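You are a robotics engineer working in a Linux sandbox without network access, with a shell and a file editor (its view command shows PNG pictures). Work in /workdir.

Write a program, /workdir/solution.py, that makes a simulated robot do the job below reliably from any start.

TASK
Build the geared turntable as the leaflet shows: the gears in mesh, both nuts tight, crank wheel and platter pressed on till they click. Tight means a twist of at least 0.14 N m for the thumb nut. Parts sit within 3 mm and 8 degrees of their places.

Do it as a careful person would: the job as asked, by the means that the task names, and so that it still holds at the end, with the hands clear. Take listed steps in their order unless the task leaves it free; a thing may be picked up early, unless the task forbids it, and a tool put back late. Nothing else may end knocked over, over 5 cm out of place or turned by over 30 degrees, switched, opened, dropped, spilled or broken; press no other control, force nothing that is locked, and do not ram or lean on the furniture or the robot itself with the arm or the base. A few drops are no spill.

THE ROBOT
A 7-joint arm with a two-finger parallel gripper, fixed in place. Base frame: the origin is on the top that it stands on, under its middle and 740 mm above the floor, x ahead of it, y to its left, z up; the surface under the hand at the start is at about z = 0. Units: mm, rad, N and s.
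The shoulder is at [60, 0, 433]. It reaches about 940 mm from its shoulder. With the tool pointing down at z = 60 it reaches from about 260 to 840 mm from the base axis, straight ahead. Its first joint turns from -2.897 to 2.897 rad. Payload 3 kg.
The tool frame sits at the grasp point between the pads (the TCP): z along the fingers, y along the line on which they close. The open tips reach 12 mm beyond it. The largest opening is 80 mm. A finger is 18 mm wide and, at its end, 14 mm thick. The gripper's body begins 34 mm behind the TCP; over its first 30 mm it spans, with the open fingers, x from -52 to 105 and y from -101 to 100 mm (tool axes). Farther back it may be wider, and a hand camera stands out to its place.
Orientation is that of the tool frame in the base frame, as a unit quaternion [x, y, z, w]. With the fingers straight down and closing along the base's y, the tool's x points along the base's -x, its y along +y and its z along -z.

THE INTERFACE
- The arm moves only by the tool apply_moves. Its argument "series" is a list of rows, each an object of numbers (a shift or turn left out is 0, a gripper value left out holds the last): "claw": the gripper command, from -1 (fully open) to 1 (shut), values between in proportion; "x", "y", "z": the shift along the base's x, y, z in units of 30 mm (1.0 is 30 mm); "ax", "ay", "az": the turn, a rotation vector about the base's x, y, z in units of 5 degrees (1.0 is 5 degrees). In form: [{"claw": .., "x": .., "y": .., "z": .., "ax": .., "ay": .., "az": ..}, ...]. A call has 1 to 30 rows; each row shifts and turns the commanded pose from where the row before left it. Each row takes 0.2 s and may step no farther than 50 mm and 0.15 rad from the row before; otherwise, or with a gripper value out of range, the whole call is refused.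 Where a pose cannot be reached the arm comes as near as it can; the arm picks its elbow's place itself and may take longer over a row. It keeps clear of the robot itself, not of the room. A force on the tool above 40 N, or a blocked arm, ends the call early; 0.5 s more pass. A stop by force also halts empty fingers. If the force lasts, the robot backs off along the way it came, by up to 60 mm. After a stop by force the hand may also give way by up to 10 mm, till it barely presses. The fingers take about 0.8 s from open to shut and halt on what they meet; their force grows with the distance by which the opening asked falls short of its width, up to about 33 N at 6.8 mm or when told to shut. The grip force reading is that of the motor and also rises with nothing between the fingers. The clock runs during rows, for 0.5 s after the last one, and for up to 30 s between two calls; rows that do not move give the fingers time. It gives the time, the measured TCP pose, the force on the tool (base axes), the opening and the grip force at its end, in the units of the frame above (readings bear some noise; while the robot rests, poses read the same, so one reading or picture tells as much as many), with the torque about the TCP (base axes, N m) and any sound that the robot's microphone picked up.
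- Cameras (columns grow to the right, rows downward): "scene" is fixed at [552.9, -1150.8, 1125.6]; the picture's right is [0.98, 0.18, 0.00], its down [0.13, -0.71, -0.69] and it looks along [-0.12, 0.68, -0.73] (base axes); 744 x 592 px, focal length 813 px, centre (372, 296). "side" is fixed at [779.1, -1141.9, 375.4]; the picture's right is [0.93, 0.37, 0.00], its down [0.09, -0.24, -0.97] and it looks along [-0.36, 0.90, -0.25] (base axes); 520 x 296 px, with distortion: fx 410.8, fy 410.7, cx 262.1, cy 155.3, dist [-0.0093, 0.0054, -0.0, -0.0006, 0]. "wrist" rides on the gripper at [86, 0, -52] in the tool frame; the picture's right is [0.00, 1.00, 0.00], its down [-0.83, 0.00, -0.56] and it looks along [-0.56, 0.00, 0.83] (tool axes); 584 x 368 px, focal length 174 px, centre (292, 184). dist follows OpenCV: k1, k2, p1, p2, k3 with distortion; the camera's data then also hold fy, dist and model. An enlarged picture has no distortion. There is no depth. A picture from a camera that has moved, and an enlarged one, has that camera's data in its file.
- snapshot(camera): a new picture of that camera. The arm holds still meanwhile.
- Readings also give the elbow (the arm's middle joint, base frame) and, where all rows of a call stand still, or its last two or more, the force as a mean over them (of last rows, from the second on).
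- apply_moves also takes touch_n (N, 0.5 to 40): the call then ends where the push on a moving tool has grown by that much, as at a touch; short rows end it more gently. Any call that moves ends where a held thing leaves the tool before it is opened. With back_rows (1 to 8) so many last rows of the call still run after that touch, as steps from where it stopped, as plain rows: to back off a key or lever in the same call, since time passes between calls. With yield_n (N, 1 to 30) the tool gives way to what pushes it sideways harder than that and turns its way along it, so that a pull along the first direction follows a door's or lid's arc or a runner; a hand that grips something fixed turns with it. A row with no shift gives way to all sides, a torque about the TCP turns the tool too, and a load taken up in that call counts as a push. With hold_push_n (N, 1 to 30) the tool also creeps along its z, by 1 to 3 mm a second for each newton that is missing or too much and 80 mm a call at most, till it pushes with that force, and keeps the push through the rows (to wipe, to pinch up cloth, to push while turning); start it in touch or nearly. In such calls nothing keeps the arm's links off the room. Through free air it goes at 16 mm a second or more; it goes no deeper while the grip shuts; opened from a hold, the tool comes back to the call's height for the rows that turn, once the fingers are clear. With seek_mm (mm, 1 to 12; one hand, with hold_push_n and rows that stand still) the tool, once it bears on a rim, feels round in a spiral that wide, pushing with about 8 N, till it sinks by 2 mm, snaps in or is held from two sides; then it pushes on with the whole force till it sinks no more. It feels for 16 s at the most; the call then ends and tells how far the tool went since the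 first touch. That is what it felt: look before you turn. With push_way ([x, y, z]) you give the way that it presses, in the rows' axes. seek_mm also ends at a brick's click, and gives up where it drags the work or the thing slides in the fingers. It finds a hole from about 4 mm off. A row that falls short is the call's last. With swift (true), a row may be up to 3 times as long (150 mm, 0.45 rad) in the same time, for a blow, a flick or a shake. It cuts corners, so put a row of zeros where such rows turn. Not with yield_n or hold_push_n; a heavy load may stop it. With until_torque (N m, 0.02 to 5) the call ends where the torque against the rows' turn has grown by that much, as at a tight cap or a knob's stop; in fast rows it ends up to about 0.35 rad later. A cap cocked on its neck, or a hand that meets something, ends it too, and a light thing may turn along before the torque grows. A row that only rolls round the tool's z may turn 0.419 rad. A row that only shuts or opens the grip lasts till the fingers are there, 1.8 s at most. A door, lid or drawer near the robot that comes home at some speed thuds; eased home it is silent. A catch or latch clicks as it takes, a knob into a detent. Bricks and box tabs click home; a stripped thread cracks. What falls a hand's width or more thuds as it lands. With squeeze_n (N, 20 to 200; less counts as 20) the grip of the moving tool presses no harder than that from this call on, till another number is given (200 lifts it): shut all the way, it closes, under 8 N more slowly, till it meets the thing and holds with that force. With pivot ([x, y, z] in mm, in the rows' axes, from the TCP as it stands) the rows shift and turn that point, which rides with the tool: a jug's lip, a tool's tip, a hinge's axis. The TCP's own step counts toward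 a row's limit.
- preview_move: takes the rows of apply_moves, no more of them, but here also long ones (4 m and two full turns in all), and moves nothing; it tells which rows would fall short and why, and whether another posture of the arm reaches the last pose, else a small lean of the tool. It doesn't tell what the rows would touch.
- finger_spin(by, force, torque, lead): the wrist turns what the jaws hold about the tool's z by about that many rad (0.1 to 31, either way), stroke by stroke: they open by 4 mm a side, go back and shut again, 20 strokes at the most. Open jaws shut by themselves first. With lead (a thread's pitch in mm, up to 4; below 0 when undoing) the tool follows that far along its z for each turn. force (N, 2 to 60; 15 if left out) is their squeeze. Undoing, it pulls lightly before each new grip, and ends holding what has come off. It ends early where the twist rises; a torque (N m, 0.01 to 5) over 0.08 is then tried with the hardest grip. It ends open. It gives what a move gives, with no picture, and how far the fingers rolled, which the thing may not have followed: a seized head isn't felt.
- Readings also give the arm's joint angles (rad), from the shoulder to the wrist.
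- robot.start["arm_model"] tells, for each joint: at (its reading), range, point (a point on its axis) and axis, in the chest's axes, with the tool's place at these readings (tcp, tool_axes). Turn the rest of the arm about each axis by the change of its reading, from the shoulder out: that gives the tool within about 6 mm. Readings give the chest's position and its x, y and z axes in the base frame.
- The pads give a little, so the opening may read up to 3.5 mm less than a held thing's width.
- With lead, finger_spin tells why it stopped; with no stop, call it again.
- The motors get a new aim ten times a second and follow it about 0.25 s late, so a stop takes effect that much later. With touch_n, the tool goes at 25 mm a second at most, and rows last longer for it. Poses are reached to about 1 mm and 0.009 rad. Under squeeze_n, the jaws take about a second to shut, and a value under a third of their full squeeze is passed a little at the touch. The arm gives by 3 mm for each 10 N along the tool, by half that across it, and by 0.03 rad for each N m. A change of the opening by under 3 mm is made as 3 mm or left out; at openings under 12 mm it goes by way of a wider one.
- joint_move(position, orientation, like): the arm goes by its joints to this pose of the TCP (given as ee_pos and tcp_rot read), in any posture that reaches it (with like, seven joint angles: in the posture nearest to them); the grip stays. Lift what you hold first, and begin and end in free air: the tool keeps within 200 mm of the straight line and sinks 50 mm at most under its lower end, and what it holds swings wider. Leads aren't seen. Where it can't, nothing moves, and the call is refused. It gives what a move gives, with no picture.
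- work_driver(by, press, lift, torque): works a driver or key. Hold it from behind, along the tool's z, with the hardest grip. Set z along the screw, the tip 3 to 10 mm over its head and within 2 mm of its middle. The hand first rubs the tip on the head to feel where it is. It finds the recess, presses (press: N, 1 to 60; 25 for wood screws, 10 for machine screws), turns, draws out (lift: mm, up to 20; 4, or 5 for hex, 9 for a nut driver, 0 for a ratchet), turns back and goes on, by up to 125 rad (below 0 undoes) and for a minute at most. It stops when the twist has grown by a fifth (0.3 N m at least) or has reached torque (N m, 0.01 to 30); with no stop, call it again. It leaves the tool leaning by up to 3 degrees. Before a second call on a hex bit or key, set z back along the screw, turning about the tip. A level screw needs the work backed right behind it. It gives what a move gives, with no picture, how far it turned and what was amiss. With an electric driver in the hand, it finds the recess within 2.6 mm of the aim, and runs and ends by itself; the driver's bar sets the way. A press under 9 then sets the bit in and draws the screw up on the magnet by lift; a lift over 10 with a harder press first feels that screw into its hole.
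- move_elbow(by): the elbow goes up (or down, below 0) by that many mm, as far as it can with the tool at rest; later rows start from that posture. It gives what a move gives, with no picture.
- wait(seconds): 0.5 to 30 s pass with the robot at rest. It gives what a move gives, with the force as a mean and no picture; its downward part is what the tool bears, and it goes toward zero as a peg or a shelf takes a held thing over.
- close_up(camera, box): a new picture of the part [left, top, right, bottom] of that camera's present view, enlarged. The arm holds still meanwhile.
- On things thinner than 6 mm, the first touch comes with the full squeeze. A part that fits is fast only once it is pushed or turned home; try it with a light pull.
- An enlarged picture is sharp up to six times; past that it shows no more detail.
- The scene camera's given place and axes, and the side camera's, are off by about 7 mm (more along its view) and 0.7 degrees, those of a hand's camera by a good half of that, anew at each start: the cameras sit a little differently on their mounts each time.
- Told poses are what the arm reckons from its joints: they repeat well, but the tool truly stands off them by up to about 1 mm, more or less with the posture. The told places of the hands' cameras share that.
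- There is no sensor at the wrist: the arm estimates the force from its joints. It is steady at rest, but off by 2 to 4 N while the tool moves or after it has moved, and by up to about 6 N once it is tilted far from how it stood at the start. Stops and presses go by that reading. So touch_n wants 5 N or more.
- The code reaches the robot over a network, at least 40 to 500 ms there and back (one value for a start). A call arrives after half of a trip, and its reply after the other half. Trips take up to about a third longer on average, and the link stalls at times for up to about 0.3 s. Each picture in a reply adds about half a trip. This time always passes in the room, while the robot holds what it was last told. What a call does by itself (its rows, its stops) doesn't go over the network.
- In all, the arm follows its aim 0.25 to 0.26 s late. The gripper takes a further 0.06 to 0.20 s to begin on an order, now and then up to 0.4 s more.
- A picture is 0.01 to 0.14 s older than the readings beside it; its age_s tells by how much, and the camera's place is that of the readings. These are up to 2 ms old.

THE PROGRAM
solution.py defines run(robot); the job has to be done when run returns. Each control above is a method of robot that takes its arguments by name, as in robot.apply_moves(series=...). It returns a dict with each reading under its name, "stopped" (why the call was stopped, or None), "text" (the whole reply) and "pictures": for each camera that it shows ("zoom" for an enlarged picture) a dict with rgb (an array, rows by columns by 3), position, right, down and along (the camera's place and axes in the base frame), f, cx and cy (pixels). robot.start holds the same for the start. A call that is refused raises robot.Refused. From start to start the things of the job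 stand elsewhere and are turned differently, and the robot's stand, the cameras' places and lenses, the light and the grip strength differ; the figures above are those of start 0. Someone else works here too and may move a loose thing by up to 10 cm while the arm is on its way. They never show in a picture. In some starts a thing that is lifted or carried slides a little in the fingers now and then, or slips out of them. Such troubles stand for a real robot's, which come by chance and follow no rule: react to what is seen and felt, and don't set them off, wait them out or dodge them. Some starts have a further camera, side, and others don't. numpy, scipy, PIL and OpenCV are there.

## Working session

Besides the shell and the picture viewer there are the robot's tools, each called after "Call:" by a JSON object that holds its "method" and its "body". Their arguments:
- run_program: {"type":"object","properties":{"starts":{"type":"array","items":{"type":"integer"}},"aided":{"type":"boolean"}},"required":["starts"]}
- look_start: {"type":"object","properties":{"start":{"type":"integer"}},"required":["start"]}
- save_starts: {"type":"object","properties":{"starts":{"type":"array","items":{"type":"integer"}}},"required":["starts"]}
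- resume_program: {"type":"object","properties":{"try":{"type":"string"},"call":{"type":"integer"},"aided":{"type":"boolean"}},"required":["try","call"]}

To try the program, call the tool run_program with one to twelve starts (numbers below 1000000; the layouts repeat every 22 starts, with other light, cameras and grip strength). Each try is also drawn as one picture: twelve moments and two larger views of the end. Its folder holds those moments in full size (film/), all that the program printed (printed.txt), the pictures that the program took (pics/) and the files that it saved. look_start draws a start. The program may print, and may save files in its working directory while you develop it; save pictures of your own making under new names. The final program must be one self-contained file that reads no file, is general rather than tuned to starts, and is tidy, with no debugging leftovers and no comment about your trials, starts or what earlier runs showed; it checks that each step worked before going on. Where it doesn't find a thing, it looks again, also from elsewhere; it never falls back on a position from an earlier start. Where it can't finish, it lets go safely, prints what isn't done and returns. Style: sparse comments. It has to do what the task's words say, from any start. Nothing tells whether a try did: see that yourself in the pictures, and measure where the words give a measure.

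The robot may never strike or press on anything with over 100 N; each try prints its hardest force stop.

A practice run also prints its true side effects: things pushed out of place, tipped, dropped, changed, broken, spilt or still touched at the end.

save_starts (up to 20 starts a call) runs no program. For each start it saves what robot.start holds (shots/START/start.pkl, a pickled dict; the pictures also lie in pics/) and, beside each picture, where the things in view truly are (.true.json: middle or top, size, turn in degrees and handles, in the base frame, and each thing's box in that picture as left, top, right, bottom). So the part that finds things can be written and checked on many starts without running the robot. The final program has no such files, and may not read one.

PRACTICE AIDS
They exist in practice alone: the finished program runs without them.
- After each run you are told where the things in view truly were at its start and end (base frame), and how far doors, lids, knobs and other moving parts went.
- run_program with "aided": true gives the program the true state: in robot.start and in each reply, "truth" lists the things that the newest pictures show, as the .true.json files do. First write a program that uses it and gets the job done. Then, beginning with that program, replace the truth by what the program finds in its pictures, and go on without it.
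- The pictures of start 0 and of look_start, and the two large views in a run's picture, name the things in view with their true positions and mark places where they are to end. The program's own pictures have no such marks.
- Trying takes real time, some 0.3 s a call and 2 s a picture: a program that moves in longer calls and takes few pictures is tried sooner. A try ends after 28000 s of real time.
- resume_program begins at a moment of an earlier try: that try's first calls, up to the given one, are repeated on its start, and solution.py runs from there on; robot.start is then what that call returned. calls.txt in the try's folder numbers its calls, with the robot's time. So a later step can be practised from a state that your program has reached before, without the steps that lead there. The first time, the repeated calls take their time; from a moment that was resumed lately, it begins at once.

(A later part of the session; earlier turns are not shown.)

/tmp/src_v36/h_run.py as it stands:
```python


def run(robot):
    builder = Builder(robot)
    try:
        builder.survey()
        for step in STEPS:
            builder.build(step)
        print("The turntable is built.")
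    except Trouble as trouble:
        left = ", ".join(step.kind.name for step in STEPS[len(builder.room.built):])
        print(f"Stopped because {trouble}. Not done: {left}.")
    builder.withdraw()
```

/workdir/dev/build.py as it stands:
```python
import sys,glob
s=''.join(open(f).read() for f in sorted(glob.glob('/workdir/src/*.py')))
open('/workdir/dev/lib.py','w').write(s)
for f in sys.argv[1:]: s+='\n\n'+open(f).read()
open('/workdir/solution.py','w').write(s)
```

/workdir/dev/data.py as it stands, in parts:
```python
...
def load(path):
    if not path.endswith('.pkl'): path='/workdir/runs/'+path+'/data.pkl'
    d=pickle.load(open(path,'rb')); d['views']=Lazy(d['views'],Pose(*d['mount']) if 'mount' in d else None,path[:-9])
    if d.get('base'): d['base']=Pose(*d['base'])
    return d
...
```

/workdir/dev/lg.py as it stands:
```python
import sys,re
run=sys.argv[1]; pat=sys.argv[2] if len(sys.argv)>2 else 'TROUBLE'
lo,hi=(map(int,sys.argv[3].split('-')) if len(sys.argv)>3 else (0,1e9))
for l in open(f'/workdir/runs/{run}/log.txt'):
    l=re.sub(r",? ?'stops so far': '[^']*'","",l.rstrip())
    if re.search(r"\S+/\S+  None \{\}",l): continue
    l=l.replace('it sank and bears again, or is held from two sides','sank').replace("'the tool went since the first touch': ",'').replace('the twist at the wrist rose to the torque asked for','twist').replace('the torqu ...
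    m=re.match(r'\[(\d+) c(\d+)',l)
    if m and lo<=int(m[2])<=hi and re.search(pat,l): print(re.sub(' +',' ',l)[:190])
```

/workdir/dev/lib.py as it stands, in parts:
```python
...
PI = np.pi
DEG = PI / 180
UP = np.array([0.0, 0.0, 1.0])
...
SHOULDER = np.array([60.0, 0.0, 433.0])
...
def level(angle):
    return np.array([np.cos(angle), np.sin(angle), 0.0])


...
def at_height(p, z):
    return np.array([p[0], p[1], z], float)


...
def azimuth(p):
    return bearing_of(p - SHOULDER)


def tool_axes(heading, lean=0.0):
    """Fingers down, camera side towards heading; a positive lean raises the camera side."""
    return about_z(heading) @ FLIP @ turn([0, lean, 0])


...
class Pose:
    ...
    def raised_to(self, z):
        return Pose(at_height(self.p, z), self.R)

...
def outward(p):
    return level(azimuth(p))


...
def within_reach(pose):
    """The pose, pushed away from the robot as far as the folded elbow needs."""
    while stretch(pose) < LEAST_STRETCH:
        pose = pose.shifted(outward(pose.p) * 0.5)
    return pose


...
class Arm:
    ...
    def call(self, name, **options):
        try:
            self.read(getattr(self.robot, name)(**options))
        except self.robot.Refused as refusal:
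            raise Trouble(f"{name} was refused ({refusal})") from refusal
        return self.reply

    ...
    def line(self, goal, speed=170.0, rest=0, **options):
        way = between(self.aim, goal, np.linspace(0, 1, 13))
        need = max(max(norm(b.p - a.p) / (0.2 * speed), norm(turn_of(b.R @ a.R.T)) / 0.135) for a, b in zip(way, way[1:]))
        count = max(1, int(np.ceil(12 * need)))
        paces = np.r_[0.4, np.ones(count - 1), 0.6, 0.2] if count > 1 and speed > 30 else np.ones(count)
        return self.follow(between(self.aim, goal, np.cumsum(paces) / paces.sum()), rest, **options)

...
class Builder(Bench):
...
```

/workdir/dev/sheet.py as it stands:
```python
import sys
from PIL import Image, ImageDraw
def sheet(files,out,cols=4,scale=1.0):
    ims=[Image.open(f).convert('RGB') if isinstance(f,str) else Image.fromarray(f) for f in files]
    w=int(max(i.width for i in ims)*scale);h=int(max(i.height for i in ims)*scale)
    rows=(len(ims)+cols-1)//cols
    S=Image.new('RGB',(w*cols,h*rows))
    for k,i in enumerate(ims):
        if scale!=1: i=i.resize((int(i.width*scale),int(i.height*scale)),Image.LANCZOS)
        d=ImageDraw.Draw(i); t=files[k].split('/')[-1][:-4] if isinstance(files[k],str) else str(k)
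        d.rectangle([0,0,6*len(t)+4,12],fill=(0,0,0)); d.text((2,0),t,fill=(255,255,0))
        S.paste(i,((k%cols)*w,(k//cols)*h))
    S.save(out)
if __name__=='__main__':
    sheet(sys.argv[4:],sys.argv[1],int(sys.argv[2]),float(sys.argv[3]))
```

```bash
cd /workdir && cat src/g_build.py src/h_run.py
```

```text
# ---------------------------------------------------------------- building

@dataclass
class Step:
    """A part, its seat in the base's axes and the height at which it meets its post."""
    kind: Kind
    x: float
    z: float
    entry: float


STEPS = [Step(BEARING, -54.75, 10, 43), Step(BEARING, -18.25, 10, 55),
         Step(SHORT_SPACER, 18.25, 10, 55), Step(LONG_SPACER, 54.75, 10, 43),
         Step(DRIVE_GEAR, -54.75, 17, 43), Step(DOUBLE_GEAR, -18.25, 17, 55),
         Step(DOUBLE_GEAR, 18.25, 26, 55), Step(PLATTER_GEAR, 54.75, 35, 43),
         Step(PILLAR, -92.75, 10, 64), Step(PILLAR, 92.75, 10, 64), Step(BRIDGE, 0, 45, 64),
         Step(NUT, -92.75, 50.5, 64), Step(NUT, 92.75, 50.5, 64),
         Step(CRANK, -54.75, 53, 64), Step(PLATTER, 54.75, 53, 64)]
MESHING = (DOUBLE_GEAR, PLATTER_GEAR)
WHEELS = (CRANK, PLATTER)
STARTED, SEATED = 3.8, 2.0
FIRM_PUSH = 32.0
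TIGHT, RELAXED = 0.14, 0.7
LEAD, STROKE = 0.8 / (2 * PI), 3.6
HEX_SWEEP = np.arange(6, 67, 6) * DEG


class Builder(Bench):
    def __init__(self, robot):
        super().__init__(robot)
        self.tare, self.on_post, self.fast = 0.0, False, False

    def seat(self, step, z=None):
        return self.room.base.pose([step.x, 0, step.z if z is None else z])

    def fit_base(self, spread):
        room = self.room
        view = self.eyes.look(room.base.pose(grid_of([-98, 98], [-40, 5], [10, 64])))
        others = room.built + ([Thing(self.held.kind, self.arm.pose @ self.held.pose)] if self.held else [])
        return match(view, room.base, grid_of(steps(spread, 0.7), steps(spread, 0.7), [0]),
                     grid_of([0], [0], steps(spread / 150, 0.006)), [0.7, 0.7, 0, 0, 0, 0.003], others=others)

    def view_seat(self, step):
        """Brings the empty hand over the seat and measures the base from there."""
        for _ in range(4):
            self.travel(Pose(self.seat(step, 125 if step.kind in WHEELS else 112), tool_axes(self.home_heading())))
            fit = self.fit_base(6)
            if fit.merit < 0.35:
                self.locate_base()
                continue
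            ends = [(-90, 0, 0), (90, 0, 0)]
            change = norm(fit.pose(ends) - self.room.base.pose(ends), axis=1).max()
            self.room.move_base(fit.pose)
            if change < 2.5:
                return
        raise Trouble("the base can't be measured")

    def wanted_yaw(self, step):
        """The turn that the part must have on its seat, and the period of it."""
        along, built = self.room.base.pose.yaw, self.room.built
        if step.kind in MESHING:
            tooth = built[-1].pose.yaw + 22.5 * DEG * (built[-1].kind is DOUBLE_GEAR)
            return along + PI - (tooth - along) / 2 + 7.5 * DEG, 15 * DEG
        if step.kind is BRIDGE:
            return along, PI
        if step.kind is CRANK:
            return next(t for t in built if t.kind is DRIVE_GEAR).pose.yaw, 60 * DEG
        return None, None

    def heading_for(self, kind):
        """Leaves the wrist room for the turns that this part needs."""
        return self.home_heading() - 33 * DEG * (kind in WHEELS)

    def aim_at(self, step, z):
        return self.tool_for(self.seat(step, z), self.heading_for(step.kind), *self.wanted_yaw(step))

    def above(self, z):
        """How far the held part's foot is above that height."""
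        return (self.arm.pose @ self.held.pose).p[2] - self.room.base.pose.p[2] - z

    def push(self):
        return self.arm.force[2] - self.tare

    def lower(self, z, speed=10.0):
        """Lowers the held part till its foot is at that height or it touches."""
        if self.above(z) > 0.3:
            self.arm.line(self.arm.aim.shifted(-self.above(z) * UP), speed=speed, rest=2, touch_n=8)

    def press(self, z, force, done=lambda: False):
        """Pushes on in small steps, till the foot is at that height or the push is that hard."""
        for _ in range(50):
            if self.above(z) < 0.5 or self.push() > force or done():
                break
            depth = min(self.above(z), np.clip((force + 3 - self.push()) / 4, 1, 2.5))
            if not self.arm.follow([self.arm.aim.shifted(-share * depth * UP) for share in (0.5, 1)], rest=2):
                break

    def ease(self):
        self.arm.follow([self.arm.aim.raised_to(self.arm.pose.p[2])], rest=1)

    def turn_in(self, angles):
        """Turns the part about its axis under a light push, till teeth or flats let it sink."""
        arm, level_before = self.arm, self.above(0)
        self.press(level_before - 2, 5)
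        start = arm.aim
        axis = Pose((start @ self.held.pose).p, np.eye(3))
        for angle in angles:
            arm.line(axis @ flat_pose(0, 0, 0, angle) @ axis.inverse() @ start, speed=30, rest=2)
            self.press(level_before - 3, 5)
            if self.above(level_before) < -2:
                return

    def seek(self, width):
        """Feels round for the hole under a light push."""
        self.arm.follow([self.arm.aim], rest=1, hold_push_n=10, seek_mm=width, push_way=[0, 0, -1])

    def thread_on(self, step):
        """Starts the held part over its post."""
        arm = self.arm
        self.travel(self.aim_at(step, step.entry + 16))
        for _ in range(3):
            self.check_hold()
            if self.fit_base(0).merit < 0.2:
                raise Trouble("the base is not where it was")
            over = self.aim_at(step, step.entry + 3)
            self.move(over, speed=40, rest=2)
            arm.settle(over)
            self.tare = arm.force[2]
            self.lower(step.entry - 6, speed=5)
            for sense in (1, -1):
                if step.kind in WHEELS and self.above(step.entry) > -STARTED:
                    self.turn_in(sense * HEX_SWEEP)
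                    self.lower(step.entry - 6, speed=5)
                if sense > 0 and self.above(step.entry) > -STARTED:
                    self.seek(4)
            if self.above(step.entry) < -STARTED:
                self.on_post = True
                return
            self.take_off(step)
        raise Trouble(f"the {step.kind.name} does not find its post")

    def take_off(self, step):
        self.move(self.arm.aim.shifted(-self.above(step.entry + 16) * UP), speed=25, rest=2)
        self.on_post = False

    def take_again(self, step, part):
        """Grips a part that is already on its post."""
        arm, grip = self.arm, step.kind.grips[0]
        heading = self.heading_for(step.kind)
        if grip.period:
            heading += wrap(part.pose.yaw + grip.turn - heading, grip.period)
        self.grasp = grasp_on(part, grip, heading)
        pose = self.grasp.pose
        self.travel(pose.raised_to(max(arm.aim.p[2], pose.p[2] + 30)))
        arm.open_to(self.grasp.opening)
        self.move(pose.shifted(25 * UP), rest=1)
        self.move(pose, speed=25, rest=2, touch_n=10)
        arm.settle(pose)
        self.tare = arm.force[2]
        arm.open_to(0)
        self.held, self.on_post = Thing(step.kind, arm.pose.inverse() @ part.pose), True
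        if not self.holding():
            raise Trouble(f"the {step.kind.name} is not in the fingers")

    def stroke(self, angle, rate, squeeze=200, sink=0.0):
        """Turns the nut on, and goes back with open fingers."""
        arm = self.arm
        arm.open_to(0, squeeze)
        if not self.holding():
            raise Trouble("the nut is not in the fingers")
        if sink:
            arm.follow([arm.aim.shifted(-sink * UP)])
        turned = arm.roll(angle, rate)
        arm.open_to(self.grasp.opening)
        if not (turned and arm.roll(-angle)):
            raise Trouble(f"the wrist was stopped ({arm.stopped})")

    def twist(self):
        """The twist that the nut bears under the hardest grip: a mean of noisy readings, less that of the open hand."""
        arm, means = self.arm, []
        for width, angle in ((0, 0.02), (self.grasp.opening, -0.02)):
            arm.open_to(width)
            readings = []
            for _ in range(25):
                arm.roll(angle)
                readings.append(arm.reply["torque"][2])
            means.append(np.mean(readings))
        # The pads relax before a reading is taken, so it shows only a share of the twist.
        return (means[0] - means[1]) / RELAXED

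    def screw_down(self, step):
        """Runs the nut down under a light grip, or tightens it where it is down."""
        arm = self.arm
        self.lower(step.z, speed=5)
        left = max(self.above(step.z), 0)
        self.ease()
        arm.open_to(self.grasp.opening)
        over = Pose(self.seat(step, step.z + left + TIP + 3.5), tool_axes(split(arm.aim.R)[0]))
        self.move(over, speed=20, rest=1)
        arm.settle(over)
        arm.roll((-1.0 if left < SEATED else -2.4) - arm.reply["joint angles"][6], 0.3)
        if left < SEATED:
            for _ in range(2):
                self.stroke(1.0, 0.1)
            self.fast = self.twist() > TIGHT
            if self.fast:
                return
            arm.roll(-1.4, 0.3)
        for rest in np.arange(max(left, 0.6) + 0.3, 0, -LEAD * STROKE):
            self.stroke(STROKE, 0.4, squeeze=20, sink=np.clip(rest - 0.6, 0, LEAD * STROKE))

    def snap_on(self, step):
        arm = self.arm
        self.lower(step.z)
        if self.above(step.z) > 4:
            self.turn_in(HEX_SWEEP)
            self.lower(step.z)
        if self.above(step.z) < 4:
            self.press(step.z - 3, FIRM_PUSH + 3, lambda: "snap" in arm.heard or "click" in arm.heard)
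            self.press(step.z - 1, min(self.push() + 4, FIRM_PUSH))
        self.fast = "snap" in arm.heard or "click" in arm.heard

    def drive_home(self, step):
        if step.kind is NUT:
            self.screw_down(step)
        elif step.kind in WHEELS:
            self.snap_on(step)
        else:
            self.lower(step.z)
            if step.kind in MESHING and self.above(step.z) > 4:
                self.turn_in(np.array([3, -3, 6, -6, 9, -9]) * DEG)
                self.lower(step.z)
            if step.kind is BRIDGE and self.above(step.z) > 4:
                self.seek(2)
                self.lower(step.z)
            self.press(step.z, FIRM_PUSH if step.kind is BEARING else 12 if self.above(step.z) < SEATED else 22)
            if step.kind is not BEARING and self.above(step.z) > 4:
                self.take_off(step)
                raise Trouble(f"the {step.kind.name} sticks on its post")
        self.let_go()

    def let_go(self):
        arm = self.arm
        self.ease()
        arm.open_to(min(self.grasp.grip.width + 12, 80))
        self.held, self.grasp, self.on_post = None, None, False
        self.move(arm.aim.shifted(15 * UP), speed=40)
        self.move(arm.aim.raised_to(max(arm.aim.p[2], 112)), speed=100, rest=2)
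        arm.unwind()
        arm.open_to(80)
        self.right_elbow()

    def inspect(self, step):
        """The part as it sits on its post, or None."""
        guess = Thing(step.kind, Pose(self.seat(step), self.room.base.pose.R))
        view = self.eyes.look(np.vstack([guess.surround(8), self.seat(step, step.entry + 8)]))
        turns = grid_of([0], [0], [0]) if step.kind is BRIDGE else yaws_of(step.kind)
        fit = match(view, guess, grid_of([0], [0], np.arange(-2, step.entry - step.z + 1, 0.6)), turns,
                    [0.25, 0.25, 2, 0, 0, 0.1 * (step.kind.period > 0)], others=self.room.built + [self.room.base])
        return fit if fit.merit > GOOD_FIT else None

    def free_hand(self):
        self.arm.aim = self.arm.pose
        if self.holding() and not self.on_post:
            self.set_aside()
        elif self.grasp:
            self.let_go()

    def recover(self, kind, doubtful):
        """Frees the hand and takes stock of the table again; a part that keeps giving trouble is taken for a fallen one."""
        room, place = self.room, self.arm.pose.p
        self.free_hand()
        self.arm.open_to(80)
        if doubtful and self.target in room.loose:
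            place = self.target.middle
        self.overlook(place)
        self.scan()
        room.loose = [t for t in room.loose if t.kind is not kind or
                      (t.merit > SURE_FIT and not (doubtful and norm((t.middle - place)[:2]) < 15))]
        if self.count(kind) < sum(step.kind is kind for step in STEPS[len(room.built):]):
            self.rescue(kind, place)

    def build(self, step):
        """Works at a step till the part is seen on its seat; tells whether it is also fast, where it has to be."""
        self.fast, self.arm.heard = step.kind not in (NUT, *WHEELS), ""
        self.searched, self.target = [], None
        troubles, recovered, seated, tried = [], 0, 0, False
        for _ in range(20):
            try:
                self.workplace = self.seat(step)
                if len(troubles) > recovered:
                    recovered = len(troubles)
                    self.recover(step.kind, recovered % 2 == 0)
                self.view_seat(step)
                part = self.inspect(step) if tried else None
                if part and part.pose.p[2] - self.seat(step)[2] < SEATED:
                    seated += 1
                    if self.fast or seated > 7:
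                        self.room.built.append(part)
                        return self.fast
                if part:
                    self.take_again(step, part)
                else:
                    self.fetch(step.kind)
                    tried = True
                    self.thread_on(step)
                self.drive_home(step)
            except Trouble as trouble:
                troubles.append(trouble)
                if len(troubles) > 11 or sum(isinstance(t, Missing) for t in troubles) > 1:
                    raise
        raise Trouble(f"the {step.kind.name} does not get to its seat")

    def withdraw(self):
        """Leaves the hand empty and well above the work."""
        for _ in range(3):
            try:
                self.free_hand()
                self.move(self.arm.aim.raised_to(max(self.arm.aim.p[2], 200)), speed=100)
                return
            except Trouble as trouble:
                print(f"While clearing the hand: {trouble}.")


def run(robot):
    builder, undone = Builder(robot), []
    try:
        builder.survey()
        for step in STEPS:
            if not builder.build(step):
                undone.append(f"{step.kind.name} (on its seat, but not felt to be fast)")
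    except Trouble as trouble:
        print(f"Stopped because {trouble}.")
    builder.withdraw()
    undone += [step.kind.name for step in STEPS[len(builder.room.built):]]
    print(f"Not done: {', '.join(undone)}." if undone else "The turntable is built.")
```

```bash
cd /workdir && python3 dev/lg.py 040_start45 '.' 845-925 | cut -c1-200; cat dev/data.py dev/s1.py; ls runs/040_start45/film; cat runs/040_start45/printed.txt | tail -20 | cut -c1-300
```

```text
[1012 c845 v312] base6 [-0.26 -0. ] 0.05 m0.72
[1012 c846 v313] INSPECT double gear [ 0.18 0.11 -0.33] y-25.9 m0.79 Terr[ 0.2 1.1 -0.5] y4 t0
[1015 c849 v314] base6 [ 0.26 -0.03] 0.05 m0.71
[1025 c856 v316] LINEUP platter gear [240.7 108.7 -0.8] t[0. 0.] y57.9 m0.80 lean0 plainTrue Terr[-1.3 -0.3 -1.3] y-62 t0
[1033 c861 v316] close_in/pick row 11: touch p[252.2 114.6 42. ] F[ 1. -1. -0.] w27.0
[1033 c861 v316] TROUBLE the fingers met something @close_in<pick<fetch<build
[1041 c867 v316] let_go/free_hand move_elbow None {'out of reach, approached as far as the arm can': 'row 1'} p[295.6 141.2 111. ] F[ 1. -0. -1.] w79.5
[1048 c871 v316] overlook/recover move_elbow None {'out of reach, approached as far as the arm can': 'row 1'} p[404.1 205.8 308.7] F[1. 0. 1.] w79.5
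[1048 c874 v319] TRUE [([555.0, -231.0, 22.0], 180), ([239.0, 107.0, 15.0], 0)] count1 [0.8]
[1048 c874 v319] RECOVERED
[1054 c877 v320] base6 [0.39 0.14] 0.00 m0.74
[1064 c884 v322] LINEUP platter gear [238.6 107.9 -0.8] t[0. 0.] y58.0 m0.78 lean0 plainTrue Terr[-0.4 0.9 -1.3] y-62 t0
[1074 c890 v322] close_in/pick row 10: the force on the tool passed its limit at 45 N (the readings are from after the stop) p[251.2 116.9 41.6] F[ 1. -0. -0.] w27.0
[1074 c890 v322] TROUBLE the fingers met something @close_in<pick<fetch<build
[1083 c897 v322] let_go/free_hand move_elbow None {'out of reach, approached as far as the arm can': 'row 1'} p[292.7 141.2 111.7] F[ 1. -0. 0.] w79.8
[1090 c901 v322] overlook/recover move_elbow None {'out of reach, approached as far as the arm can': 'row 1'} p[401.8 208.1 309.3] F[ 0. -2. 0.] w79.8
[1090 c904 v325] TRUE [([555.0, -231.0, 22.0], 180), ([240.0, 107.0, 15.0], 0)] count1 [0.78]
[1090 c904 v325] RECOVERED
[1096 c907 v326] base6 [-0.03 0.08] -0.10 m0.75
[1096 c908 v326] grasp [240. 109. 23.] z[-0.22 -0.13 -0.97] open27
[1105 c914 v328] LINEUP platter gear [239.2 107.5 -0.8] t[0. 0.] y57.9 m0.85 lean15 plainFalse Terr[-0.8 0.5 -1.3] y-62 t0
[1116 c922 v330] hand [-4.1 -0.1 22.3] t[15.2 0.1] y152.9 m0.73 was [-3.8 0. 22.3] w12.5 Terr[-0.7 0.6 -0.6] y-62 t0
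[1119 c924 v331] hand [-4. -0.1 22.5] t[14.7 0. ] y152.8 m0.75 was [-4.1 -0.1 22.3] w12.5 Terr[-0.1 0.7 -0.4] y-62 t0
[1119 c925 v331] grasp [ 434. -307. 22.] z[-0.2 0.17 -0.96] open27
import sys; sys.path.insert(0,'/workdir/dev')
from lib import *
import pickle,json,glob
from sheet import sheet
np.set_printoptions(precision=2,suppress=True,linewidth=200)
K={k.name:k for k in SMALL_KINDS+[BRIDGE]}
class Lazy:
    def __init__(s,es,mount,path=None):
        s.es,s.mount,s.table=es,mount,None
        from PIL import Image
        s.table=table_tint(View(dict(rgb=np.array(Image.open(path+'/pics/000_wrist.png').convert('RGB')),f=1,cx=0,cy=0),None)) if path and glob.glob(path+'/pics/000_wrist.png') else None
    def __len__(s): return len(s.es)
    def tags(s,*t): return [i for i,e in enumerate(s.es) if e['tag'] in t]
    def __getitem__(s,i):
        e=s.es[i]; mount=s.mount
        tool=None if e['tool'] is None else Pose(*e['tool'])
        cam=Pose(*e['cam']) if tool is None or mount is None else tool@mount
        v=View(dict(rgb=cv2.imdecode(e['rgb'],1),f=e['f'],cx=e['cx'],cy=e['cy']),cam,tool,e.get('width',80),s.table); v.tag=e['tag']; v.e=e; v.truth=e.get('truth')
        v.held=e.get('held') and Thing(K[e['held'][0]],Pose(*e['held'][1:]))
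        v.base=e.get('base') and Thing(BASE,Pose(*e['base'])); v.built=[Thing(K[n],Pose(p,R)) for n,p,R in e.get('built',[])]
        return v
def load(path):
    if not path.endswith('.pkl'): path='/workdir/runs/'+path+'/data.pkl'
    d=pickle.load(open(path,'rb')); d['views']=Lazy(d['views'],Pose(*d['mount']) if 'mount' in d else None,path[:-9])
    if d.get('base'): d['base']=Pose(*d['base'])
    return d
def draw(v,pts,col=(0,255,255),im=None,r=0):
    im=v.rgb.copy() if im is None else im
    for u in v.project(np.asarray(pts)[...,:3]).reshape(-1,2):
        if abs(u).max()<5000: cv2.circle(im,(int(round(u[0])),int(round(u[1]))),r,col,-1)
    return im
from data import *
import sys
ims=[]
for a in sys.argv[4:]:
    run,idx=a.split(':'); d=load(run); V=d['views']
    ims+=[V[int(i)].rgb for i in idx.split(',')]
sheet(ims,sys.argv[1],int(sys.argv[2]),float(sys.argv[3]))
00_0s.png
01_53s.png
02_89s.png
03_145s.png
04_227s.png
05_355s.png
06_504s.png
07_706s.png
08_873s.png
09_1080s.png
10_1261s.png
11_1533s.png
FAILED pillar ps(room, thing, self.arm.aim), kind)
  File "solution.py", line 2072, in g
    r=f(self,*a,**k)
  File "solution.py", line 1578, in first_in_reach
    raise Trouble(f"the {kind.name} can't be reached")
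<run_path>.Trouble: the pillar can't be reached

9 built; troubles 22 t 1526.7 long:558 driv:84
```

```bash
cd /workdir && grep -n "joint_move" -B3 -A12 runs/008_start9/solution.py | head -60; grep -n joint_move runs/00[5-8]_start9/calls.txt | head; grep -n "joint_move" runs/008_start9/printed.txt | head
```

```text
7-    for az in (30,0):
8-      for yaw in (0,90,180):
9-        p0=pos(az,450,150);R0=ori(az,0,yaw)
10:        r=robot.joint_move(position=list(p0),orientation=list(R0.as_quat()))
11-        print('az',az,'yaw',yaw,r['joint angles'])
12-        for lean in ((0,10,20,30,40,50,-10,-20,-30) if az else (0,-10,-20,-30)):
13-            def ok(rad):
14-                rv=(ori(az,lean,yaw)*R0.inv()).as_rotvec()/np.radians(5);d=(pos(az,rad,80)-p0)/30
15-                r=robot.preview_move(series=[dict(x=d[0],y=d[1],z=d[2],ax=rv[0],ay=rv[1],az=rv[2]),dict(z=-65/30)])
16-                return 'every row' in r['text'],r['text']
17-            out=[]
18-            for lo,hi in ([(700,890)] if lean>=0 and az else [])+([(300,110)] if lean<=0 else []):
19-                t=''
20-                for k in range(6):
21-                    m=(lo+hi)/2;g,tx=ok(m)
22-                    if g: lo=m
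--
25-            print('   ',lean,out)
26-    def ap(tag,rows,**k):
27-        r=robot.apply_moves(series=rows,**k); print(tag,r['stopped'],r['text'].split('joint angles')[0].replace('\n',' | ')); return r
28:    robot.joint_move(position=[520,300,40],orientation=[0,1,0,0])
29-    ap('close',[{'claw':0.7}])
30-    ap('touch',[{'z':-0.2}]*8,touch_n=6)
31-    ap('still',[{}]*3)
32-    ap('up',[{'z':0.1}]+[{}]*2)
33-    ap('up',[{'z':0.1}]+[{}]*2)
34-    ap('touch',[{'z':-0.03}]*20,touch_n=5)
35-    ap('still',[{}]*3)
36-    ap('up',[{'z':0.2}]+[{}]*2)
37-    ap('dn',[{'z':-0.1}]*3+[{}]*2)
38-    ap('dn',[{'z':-0.1}]+[{}]*2)
39-    ap('up',[{'z':1}]+[{}]*2)
40-    robot.close_up(camera='scene',box=[400,20,640,220])
runs/005_start9/calls.txt:8:8 8.7 s joint_move
runs/005_start9/calls.txt:9:9 9.4 s joint_move
runs/006_start9/calls.txt:1:1 1.6 s joint_move
runs/006_start9/calls.txt:4:4 3.8 s joint_move
runs/006_start9/calls.txt:7:7 6.7 s joint_move
runs/006_start9/calls.txt:9:9 9.5 s joint_move
runs/006_start9/calls.txt:12:12 11.8 s joint_move
runs/006_start9/calls.txt:15:15 14.7 s joint_move
runs/006_start9/calls.txt:17:17 17.4 s joint_move
runs/006_start9/calls.txt:20:20 19.5 s joint_move
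```

View /workdir/runs/040_start45/film/09_1080s.png

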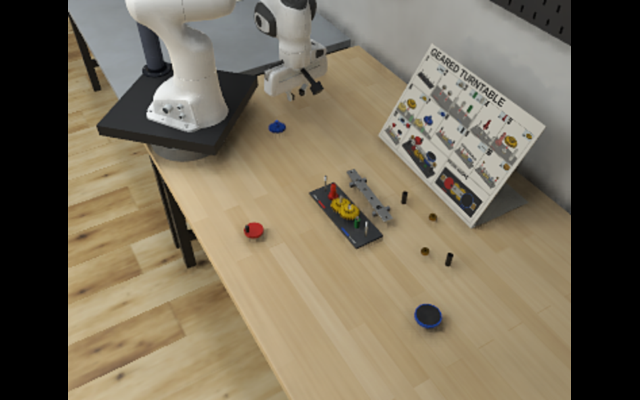

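```bash
cd /workdir && python3 - <<'E'
import pickle,numpy as np
np.set_printoptions(precision=3,suppress=True)
s=pickle.load(open('shots/1000/start.pkl','rb'))
print(s['arm_model']); print([k for k in s])
E
cat dev/main5.py | tail -60; sed -n '/^LEDGE/,/^def in_sight/p' src/d_site.py; grep -n "def outside_robot" -A8 src/*.py
```

```text
{'at': [1.10985, -0.35064, 0.03351, 2.71172, 0.01676, 0.78138, 1.12958], 'range': [[-2.86234, 2.86234], [-1.72788, 1.72788], [-2.86234, 2.86234], [0.10472, 3.03687], [-2.86234, 2.86234], [-0.57596, 3.12414], [-3.64774, 2.07694]], 'point': [[60.0, 0.0, 0.0], [60.0, 0.0, 0.0], [11.7, -97.2, 296.8], [43.7, -26.6, 325.1], [182.8, 271.3, 110.3], [182.8, 271.3, 110.3], [220.4, 350.7, 3.2]], 'axis': [[0.0, 0.0, 1.0], [-0.8956, 0.4448, 0.0], [-0.1528, -0.3076, 0.9392], [-0.9091, 0.4164, -0.0115], [0.3004, 0.6362, -0.7107], [-0.9042, 0.4272, 0.0002], [-0.0006, -0.0008, -1.0]], 'slides': [False, False, False, False, False, False, False], 'tcp': [220.3, 350.7, -96.8], 'tool_axes': [[-1.0, 0.0002, 0.0006], [0.0002, 1.0, -0.0008], [-0.0006, -0.0008, -1.0]]}
['stopped', 'text', 'time', 'ee_pos', 'tcp_rot', 'wrist_force', 'torque', 'gripper_width', 'grasp_force', 'joint angles', 'elbow', 'chest position', 'chest axes', 'pictures', 'arm_model']
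ARMED=[None];CUR=[None];RNG=[None]
class Done(BaseException): pass
class Inj(Proxy):
    def apply_moves(s,**k):
        rows=k['series']; f=Proxy.__getattr__(s,'apply_moves'); b=B[0]
        if b.arm.reply['time']>CAP: raise Done()
        if ARMED[0] and b.held and len(rows)>4 and 'touch_n' not in k:
            side=sum(abs(r.get('x',0))+abs(r.get('y',0)) for r in rows); up=sum(r.get('z',0) for r in rows)
            n=None
            if ARMED[0]=='lift' and up>2: n=int(RNG[0].integers(3,6))
            if ARMED[0]=='carry' and side>1.5 and b.grasp.plain and up<2: n=int(RNG[0].integers(0,max(1,len(rows)-4)))
            if n is not None:
                how=ARMED[0]; ARMED[0]=None
                rows=[dict(r) for r in rows[:n+3]]; rows[n]['claw']=-0.3 if b.arm.width<35 else -1
                arm=b.arm; arm.read(f(series=rows)); arm.aim=arm.pose; LOG('DROPPED '+b.held.kind.name+f' {how} at {arm.pose.p.round()} base{b.room.base.pose.local(arm.pose.p)[:2].round()}'); b.held=None
                raise Trouble('injected')
        return f(**k)
def truths(kind): return str([(e['centre'],e['tilt']) for e in TRUTH[0] or [] if kind.name in e['name'] and not(kind is BRIDGE and 'pillar' in e['name']) or e['tilt']>10 and 'leaf' not in e['name']])
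_scan=Bench.scan
def scan(s,*a):
    _scan(s,*a)
    if sys._getframe(1).f_code.co_name in('recover','rescue'): LOG(f'  TRUE {truths(CUR[0].kind)} count{s.count(CUR[0].kind)} '+str([round(float(t.merit),2) for t in s.room.loose if t.kind is CUR[0].kind]))
Bench.scan=scan
trace(Bench,'push_free',lambda s,r,t,sh:f'PUSHED {sh.shift.round()} to {r.round()}')
def quick_nut(s,step):
    s.lower(step.z,speed=5); LOG(f'  NUT left {s.above(step.z):.1f}'); s.fast=s.above(step.z)>3
def run(robot):
    global SEATED
    b=B[0]=Builder(Inj(robot)); rng=RNG[0]=np.random.default_rng(int(robot.start['pictures']['scene']['rgb'].sum())+SEED)
    Builder.screw_down=quick_nut
    todo=rng.choice(15,NDROP,replace=False,p=np.array(WEIGHTS)/sum(WEIGHTS)); ok=[]
    try:
        b.survey()
        for k,step in enumerate(STEPS):
            CUR[0]=step; SEATED=7 if step.kind is NUT else 2; t0=b.arm.reply['time']
            ARMED[0]=(('lift' if rng.random()<0.25 else 'carry') if k in todo else None)
            b.build(step)
            if k in todo: ok.append(f"{step.kind.name.split()[0][:4]}:{b.arm.reply['time']-t0:.0f}")
        b.withdraw()
    except (Exception,Done) as e: print('FAILED',CUR[0] and CUR[0].kind.name,traceback.format_exc()[-250:])
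    print(len(b.room.built),'built; troubles',sum('TROUBLE' in l and 'inject' not in l for l in LOGS),'t',b.arm.reply['time'],*ok)
    dump(b)
SEED=1;NDROP=5;CAP=3400;WEIGHTS=[1,1,1.5,1,1.5,1,1,1,1.5,1.5,3,2,2,2,2]
LEDGE = (66.0, 102.0)


def outside_robot(points):
    """How far each point is beside the ledge of the robot's body."""
    x, y, _ = np.moveaxis(points, -1, 0)
    return np.max([x - 146, y - 216, -120 - y], 0)


def in_sight(view, points):
src/d_site.py:105:def outside_robot(points):
src/d_site.py-106-    """How far each point is beside the ledge of the robot's body."""
src/d_site.py-107-    x, y, _ = np.moveaxis(points, -1, 0)
src/d_site.py-108-    return np.max([x - 146, y - 216, -120 - y], 0)
src/d_site.py-109-
src/d_site.py-110-
src/d_site.py-111-def in_sight(view, points):
src/d_site.py-112-    """Which points are in the hand camera's picture, and neither behind the open fingers nor behind the robot."""
src/d_site.py-113-    x, y, z = np.moveaxis(view.tool.local(points) - WRIST_MOUNT.p, -1, 0)
```

```bash
cd /workdir && cat > dev/x_post.py <<'E'
def run(robot):
    np.set_printoptions(precision=2,suppress=True,linewidth=200)
    b=Builder(robot); arm=b.arm
    def q(t):
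        side = np.cross(UP, outward(arm.pose.p)) @ (np.array(arm.reply["elbow"]) - SHOULDER)
        print(t,f"t{arm.reply['time']:.1f}",arm.pose.p,np.array(arm.reply['joint angles']),f'side{side:.0f}',arm.stopped,arm.force)
    def reset(r=450,z=400):
        a=azimuth(arm.pose.p); pose=Pose(at_height(SHOULDER+r*level(a),z),tool_axes(a+PI))
        arm.line(pose,rest=2); q('  up')
        try:
            arm.call('joint_move',position=pose.p.tolist(),orientation=Rotation.from_matrix(pose.R).as_quat().tolist(),like=[float(a),0,0,2.4,0,0.8,0]); arm.aim=arm.pose
            q('  reset')
        except Trouble as t: print(t)
    q('start')
    for h in (0,90,180):
        a=30*DEG
        arm.line(Pose(at_height(SHOULDER+450*level(a),200),tool_axes(a+PI+h*DEG)),rest=2); q('mid')
        g=Pose(at_height(SHOULDER+212*level(a),60),tool_axes(a+PI+h*DEG))
        for z in (150,101,80,60):
            arm.line(within_reach(g.raised_to(z)),rest=2); q(f' z{z}')
        for z in (80,101,150):
            arm.line(within_reach(g.raised_to(z)),rest=2); q(f' z{z}')
        arm.line(Pose(at_height(SHOULDER+400*level(a),310),tool_axes(a+PI,18*DEG)),rest=2); q('over')
        reset()
    for like in ([-2.66,-0.35,2.17,2.08,0.28,1.2,-0.21],[2.5,-0.35,-2.17,2.08,-0.28,1.2,-0.21],[-1.3,0.3,1.2,2.08,0.28,1.2,-0.21]):
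        pose=Pose(np.array([520,-100,400.]),tool_axes(PI))
        try:
            arm.call('joint_move',position=pose.p.tolist(),orientation=Rotation.from_matrix(pose.R).as_quat().tolist(),like=like); arm.aim=arm.pose; q('wound')
        except Trouble as t: print(t)
        arm.line(Pose(np.array([620,-200,310.]),tool_axes(PI)),rest=2); q('far')
        reset()
E
python3 dev/build.py dev/x_post.py && echo ok
```

```text
ok
```

Call:
{"method": "run_program", "body": {"starts": [45], "aided": true}}

```text
start 45: the program ran to its end; ended at 108 s after 45 calls; force stops 0; side effects: none; picture: runs/041_start45/film.png
truly, at the start (base frame, mm): thrust bearing middle [560.0, -518.0, 4.0], turned -53.0 degrees; bridge pillar middle [654.0, -109.0, 18.0], turned -90.0 degrees; thrust bearing middle [822.0, -196.0, 4.0], turned -132.0 degrees; bridge pillar middle [784.0, -286.0, 18.0], turned -55.0 degrees; short spacer middle [444.0, -277.0, 8.0], turned -171.0 degrees; long spacer middle [547.0, 6.0, 13.0], turned 116.0 degrees; drive gear middle [335.0, -166.0, 24.0], turned -89.0 degrees; double gear middle [505.0, 45.0, 9.0], turned 34.0 degrees; double gear middle [490.0, -336.0, 9.0], turned -15.0 degrees; platter gear middle [242.0, 109.0, 15.0], turned -62.0 degrees; gear bridge middle [567.0, -114.0, 15.0], turned -49.0 degrees; thumb nut middle [728.0, -266.0, 6.0], turned 8.0 degrees; thumb nut middle [733.0, -149.0, 6.0], turned -179.0 degrees; crank wheel middle [314.0, -313.0, 20.0], turned -136.0 degrees; platter middle [755.0, -451.0, 10.0], turned -33.0 degrees; turntable base middle [516.0, -191.0, 32.0], turned -45.0 degrees
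truly, at the end (base frame, mm): thrust bearing middle [560.0, -518.0, 4.0], turned -53.0 degrees; bridge pillar middle [654.0, -109.0, 18.0], turned -90.0 degrees; thrust bearing middle [822.0, -196.0, 4.0], turned -132.0 degrees; bridge pillar middle [784.0, -286.0, 18.0], turned -55.0 degrees; short spacer middle [444.0, -277.0, 8.0], turned -171.0 degrees; long spacer middle [547.0, 6.0, 13.0], turned 116.0 degrees; drive gear middle [335.0, -166.0, 24.0], turned -89.0 degrees; double gear middle [505.0, 45.0, 9.0], turned 34.0 degrees; double gear middle [490.0, -336.0, 9.0], turned -15.0 degrees; platter gear middle [242.0, 109.0, 15.0], turned -62.0 degrees; gear bridge middle [567.0, -114.0, 15.0], turned -49.0 degrees; thumb nut middle [728.0, -266.0, 6.0], turned 8.0 degrees; thumb nut middle [733.0, -149.0, 6.0], turned -179.0 degrees; crank wheel middle [314.0, -313.0, 20.0], turned -136.0 degrees; platter middle [755.0, -451.0, 10.0], turned -33.0 degrees; turntable base middle [516.0, -191.0, 32.0], turned -45.0 degrees
None [ 0.3 -0.1 -0.1]
mid t50.1 [449.6 225.  199.9] [ 0.55  0.18 -0.02  2.57  0.02  0.4  -3.16] side2 None [0.13 0.58 1.28]
 z150 t52.5 [312.3 146.3 149.6] [ 0.5   0.1   0.03  3.02  0.03  0.02 -3.17] side-0 None [ 0.74 -0.38  0.36]
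 z101 t54.3 [291.1 133.6 101.1] [ 0.5   0.35  0.02  3.02  0.01 -0.23 -3.16] side-2 None [-0.31  0.29  0.07]
 z80 t55.5 [276.2 125.   80.1] [ 0.51  0.48  0.01  3.02  0.01 -0.36 -3.15] side-3 None [0.96 0.6  0.34]
 z60 t56.7 [258.8 115.4  60. ] [ 0.48  0.61  0.05  3.02  0.05 -0.49 -3.19] side-8 None [1.36 0.27 0.47]
 z80 t57.9 [276.3 124.6  79.9] [ 0.48  0.48  0.05  3.02  0.05 -0.36 -3.19] side-5 None [ 0.14  0.57 -1.04]
 z101 t59.1 [290.7 133.6 100.6] [ 0.49  0.36  0.04  3.02  0.05 -0.24 -3.18] side-3 None [ 0.36  0.36 -0.21]
 z150 t60.9 [311.8 146.2 149.9] [ 0.51  0.1   0.03  3.02  0.04  0.02 -3.17] side0 None [ 0.41  1.04 -0.41]
over t67.1 [406.4 200.4 309.8] [ 0.55 -0.08 -0.02  2.46  0.    1.07 -0.  ] side-1 None [ 0.48 -0.83 -0.05]
  up t69.3 [449.4 225.6 399.8] [ 0.54 -0.26 -0.01  2.44 -0.    0.96  0.  ] side-1 None [ 0.54 -1.13 -0.38]
  reset t70.2 [449.4 225.6 399.8] [ 0.54 -0.26 -0.01  2.44 -0.    0.96  0.  ] side-1 None [ 0.6 -1.2 -0.5]
wound t75.5 [519.9 -99.8 399.8] [-2.28  0.38  2.12  2.36 -0.38  1.02  0.07] side-101 None [-0.4  1.3 -0.1]
far t78.1 [ 620.4 -200.   309.9] [-2.55 -0.5   2.13  2.    0.54  0.93 -0.69] side111 None [0.18 0.33 0.16]
  up t80.8 [ 484.3 -151.5  400.4] [-1.43 -0.5   1.02  2.42  0.49  1.06 -0.38] side133 None [ 1.58  1.17 -0.26]
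  reset t83.4 [ 484.1 -151.5  399.6] [-0.34 -0.25 -0.    2.44  0.    0.96 -0.01] side0 None [ 0.7  1.2 -0.5]
wound t88.1 [ 520.  -100.   400.3] [ 1.94  0.34 -2.19  2.36  0.33  1.   -0.47] side86 None [ 2.1  1.8 -0.1]
far t90.7 [ 620.2 -200.4  309.2] [ 1.95 -0.45 -2.23  2.   -0.45  0.91 -0.04] side-94 None [0.54 0.84 0.36]
  up t93.4 [ 483.7 -151.3  399.5] [ 1.84  0.42 -2.23  2.42  0.38  1.03 -0.29] side104 None [ 1.38  0.22 -0.45]
  reset t98.2 [ 484.  -152.   400.3] [-0.34 -0.26 -0.    2.44 -0.    0.96  0.  ] side-0 None [ 0.6  0.  -1.1]
wound t100.3 [ 520.2 -100.2  400.3] [-1.08 -0.29  0.84  2.37  0.26  0.98 -0.41] side68 None [ 0.6  0.5 -0.1]
far t102.9 [ 620.  -199.7  309.6] [-1.06  0.38  0.76  2.01 -0.34  0.88 -0.12] side-72 None [ 0.6   1.5  -0.93]
  up t105.5 [ 484.2 -151.1  399.7] [-1.16 -0.36  0.78  2.42  0.29  1.   -0.24] side80 None [ 0.24  0.4  -1.52]
  reset t107.7 [ 484.  -151.1  400. ] [-0.35 -0.26  0.    2.44  0.    0.96 -0.01] side-0 None [0.9 0.4 2.3]
```

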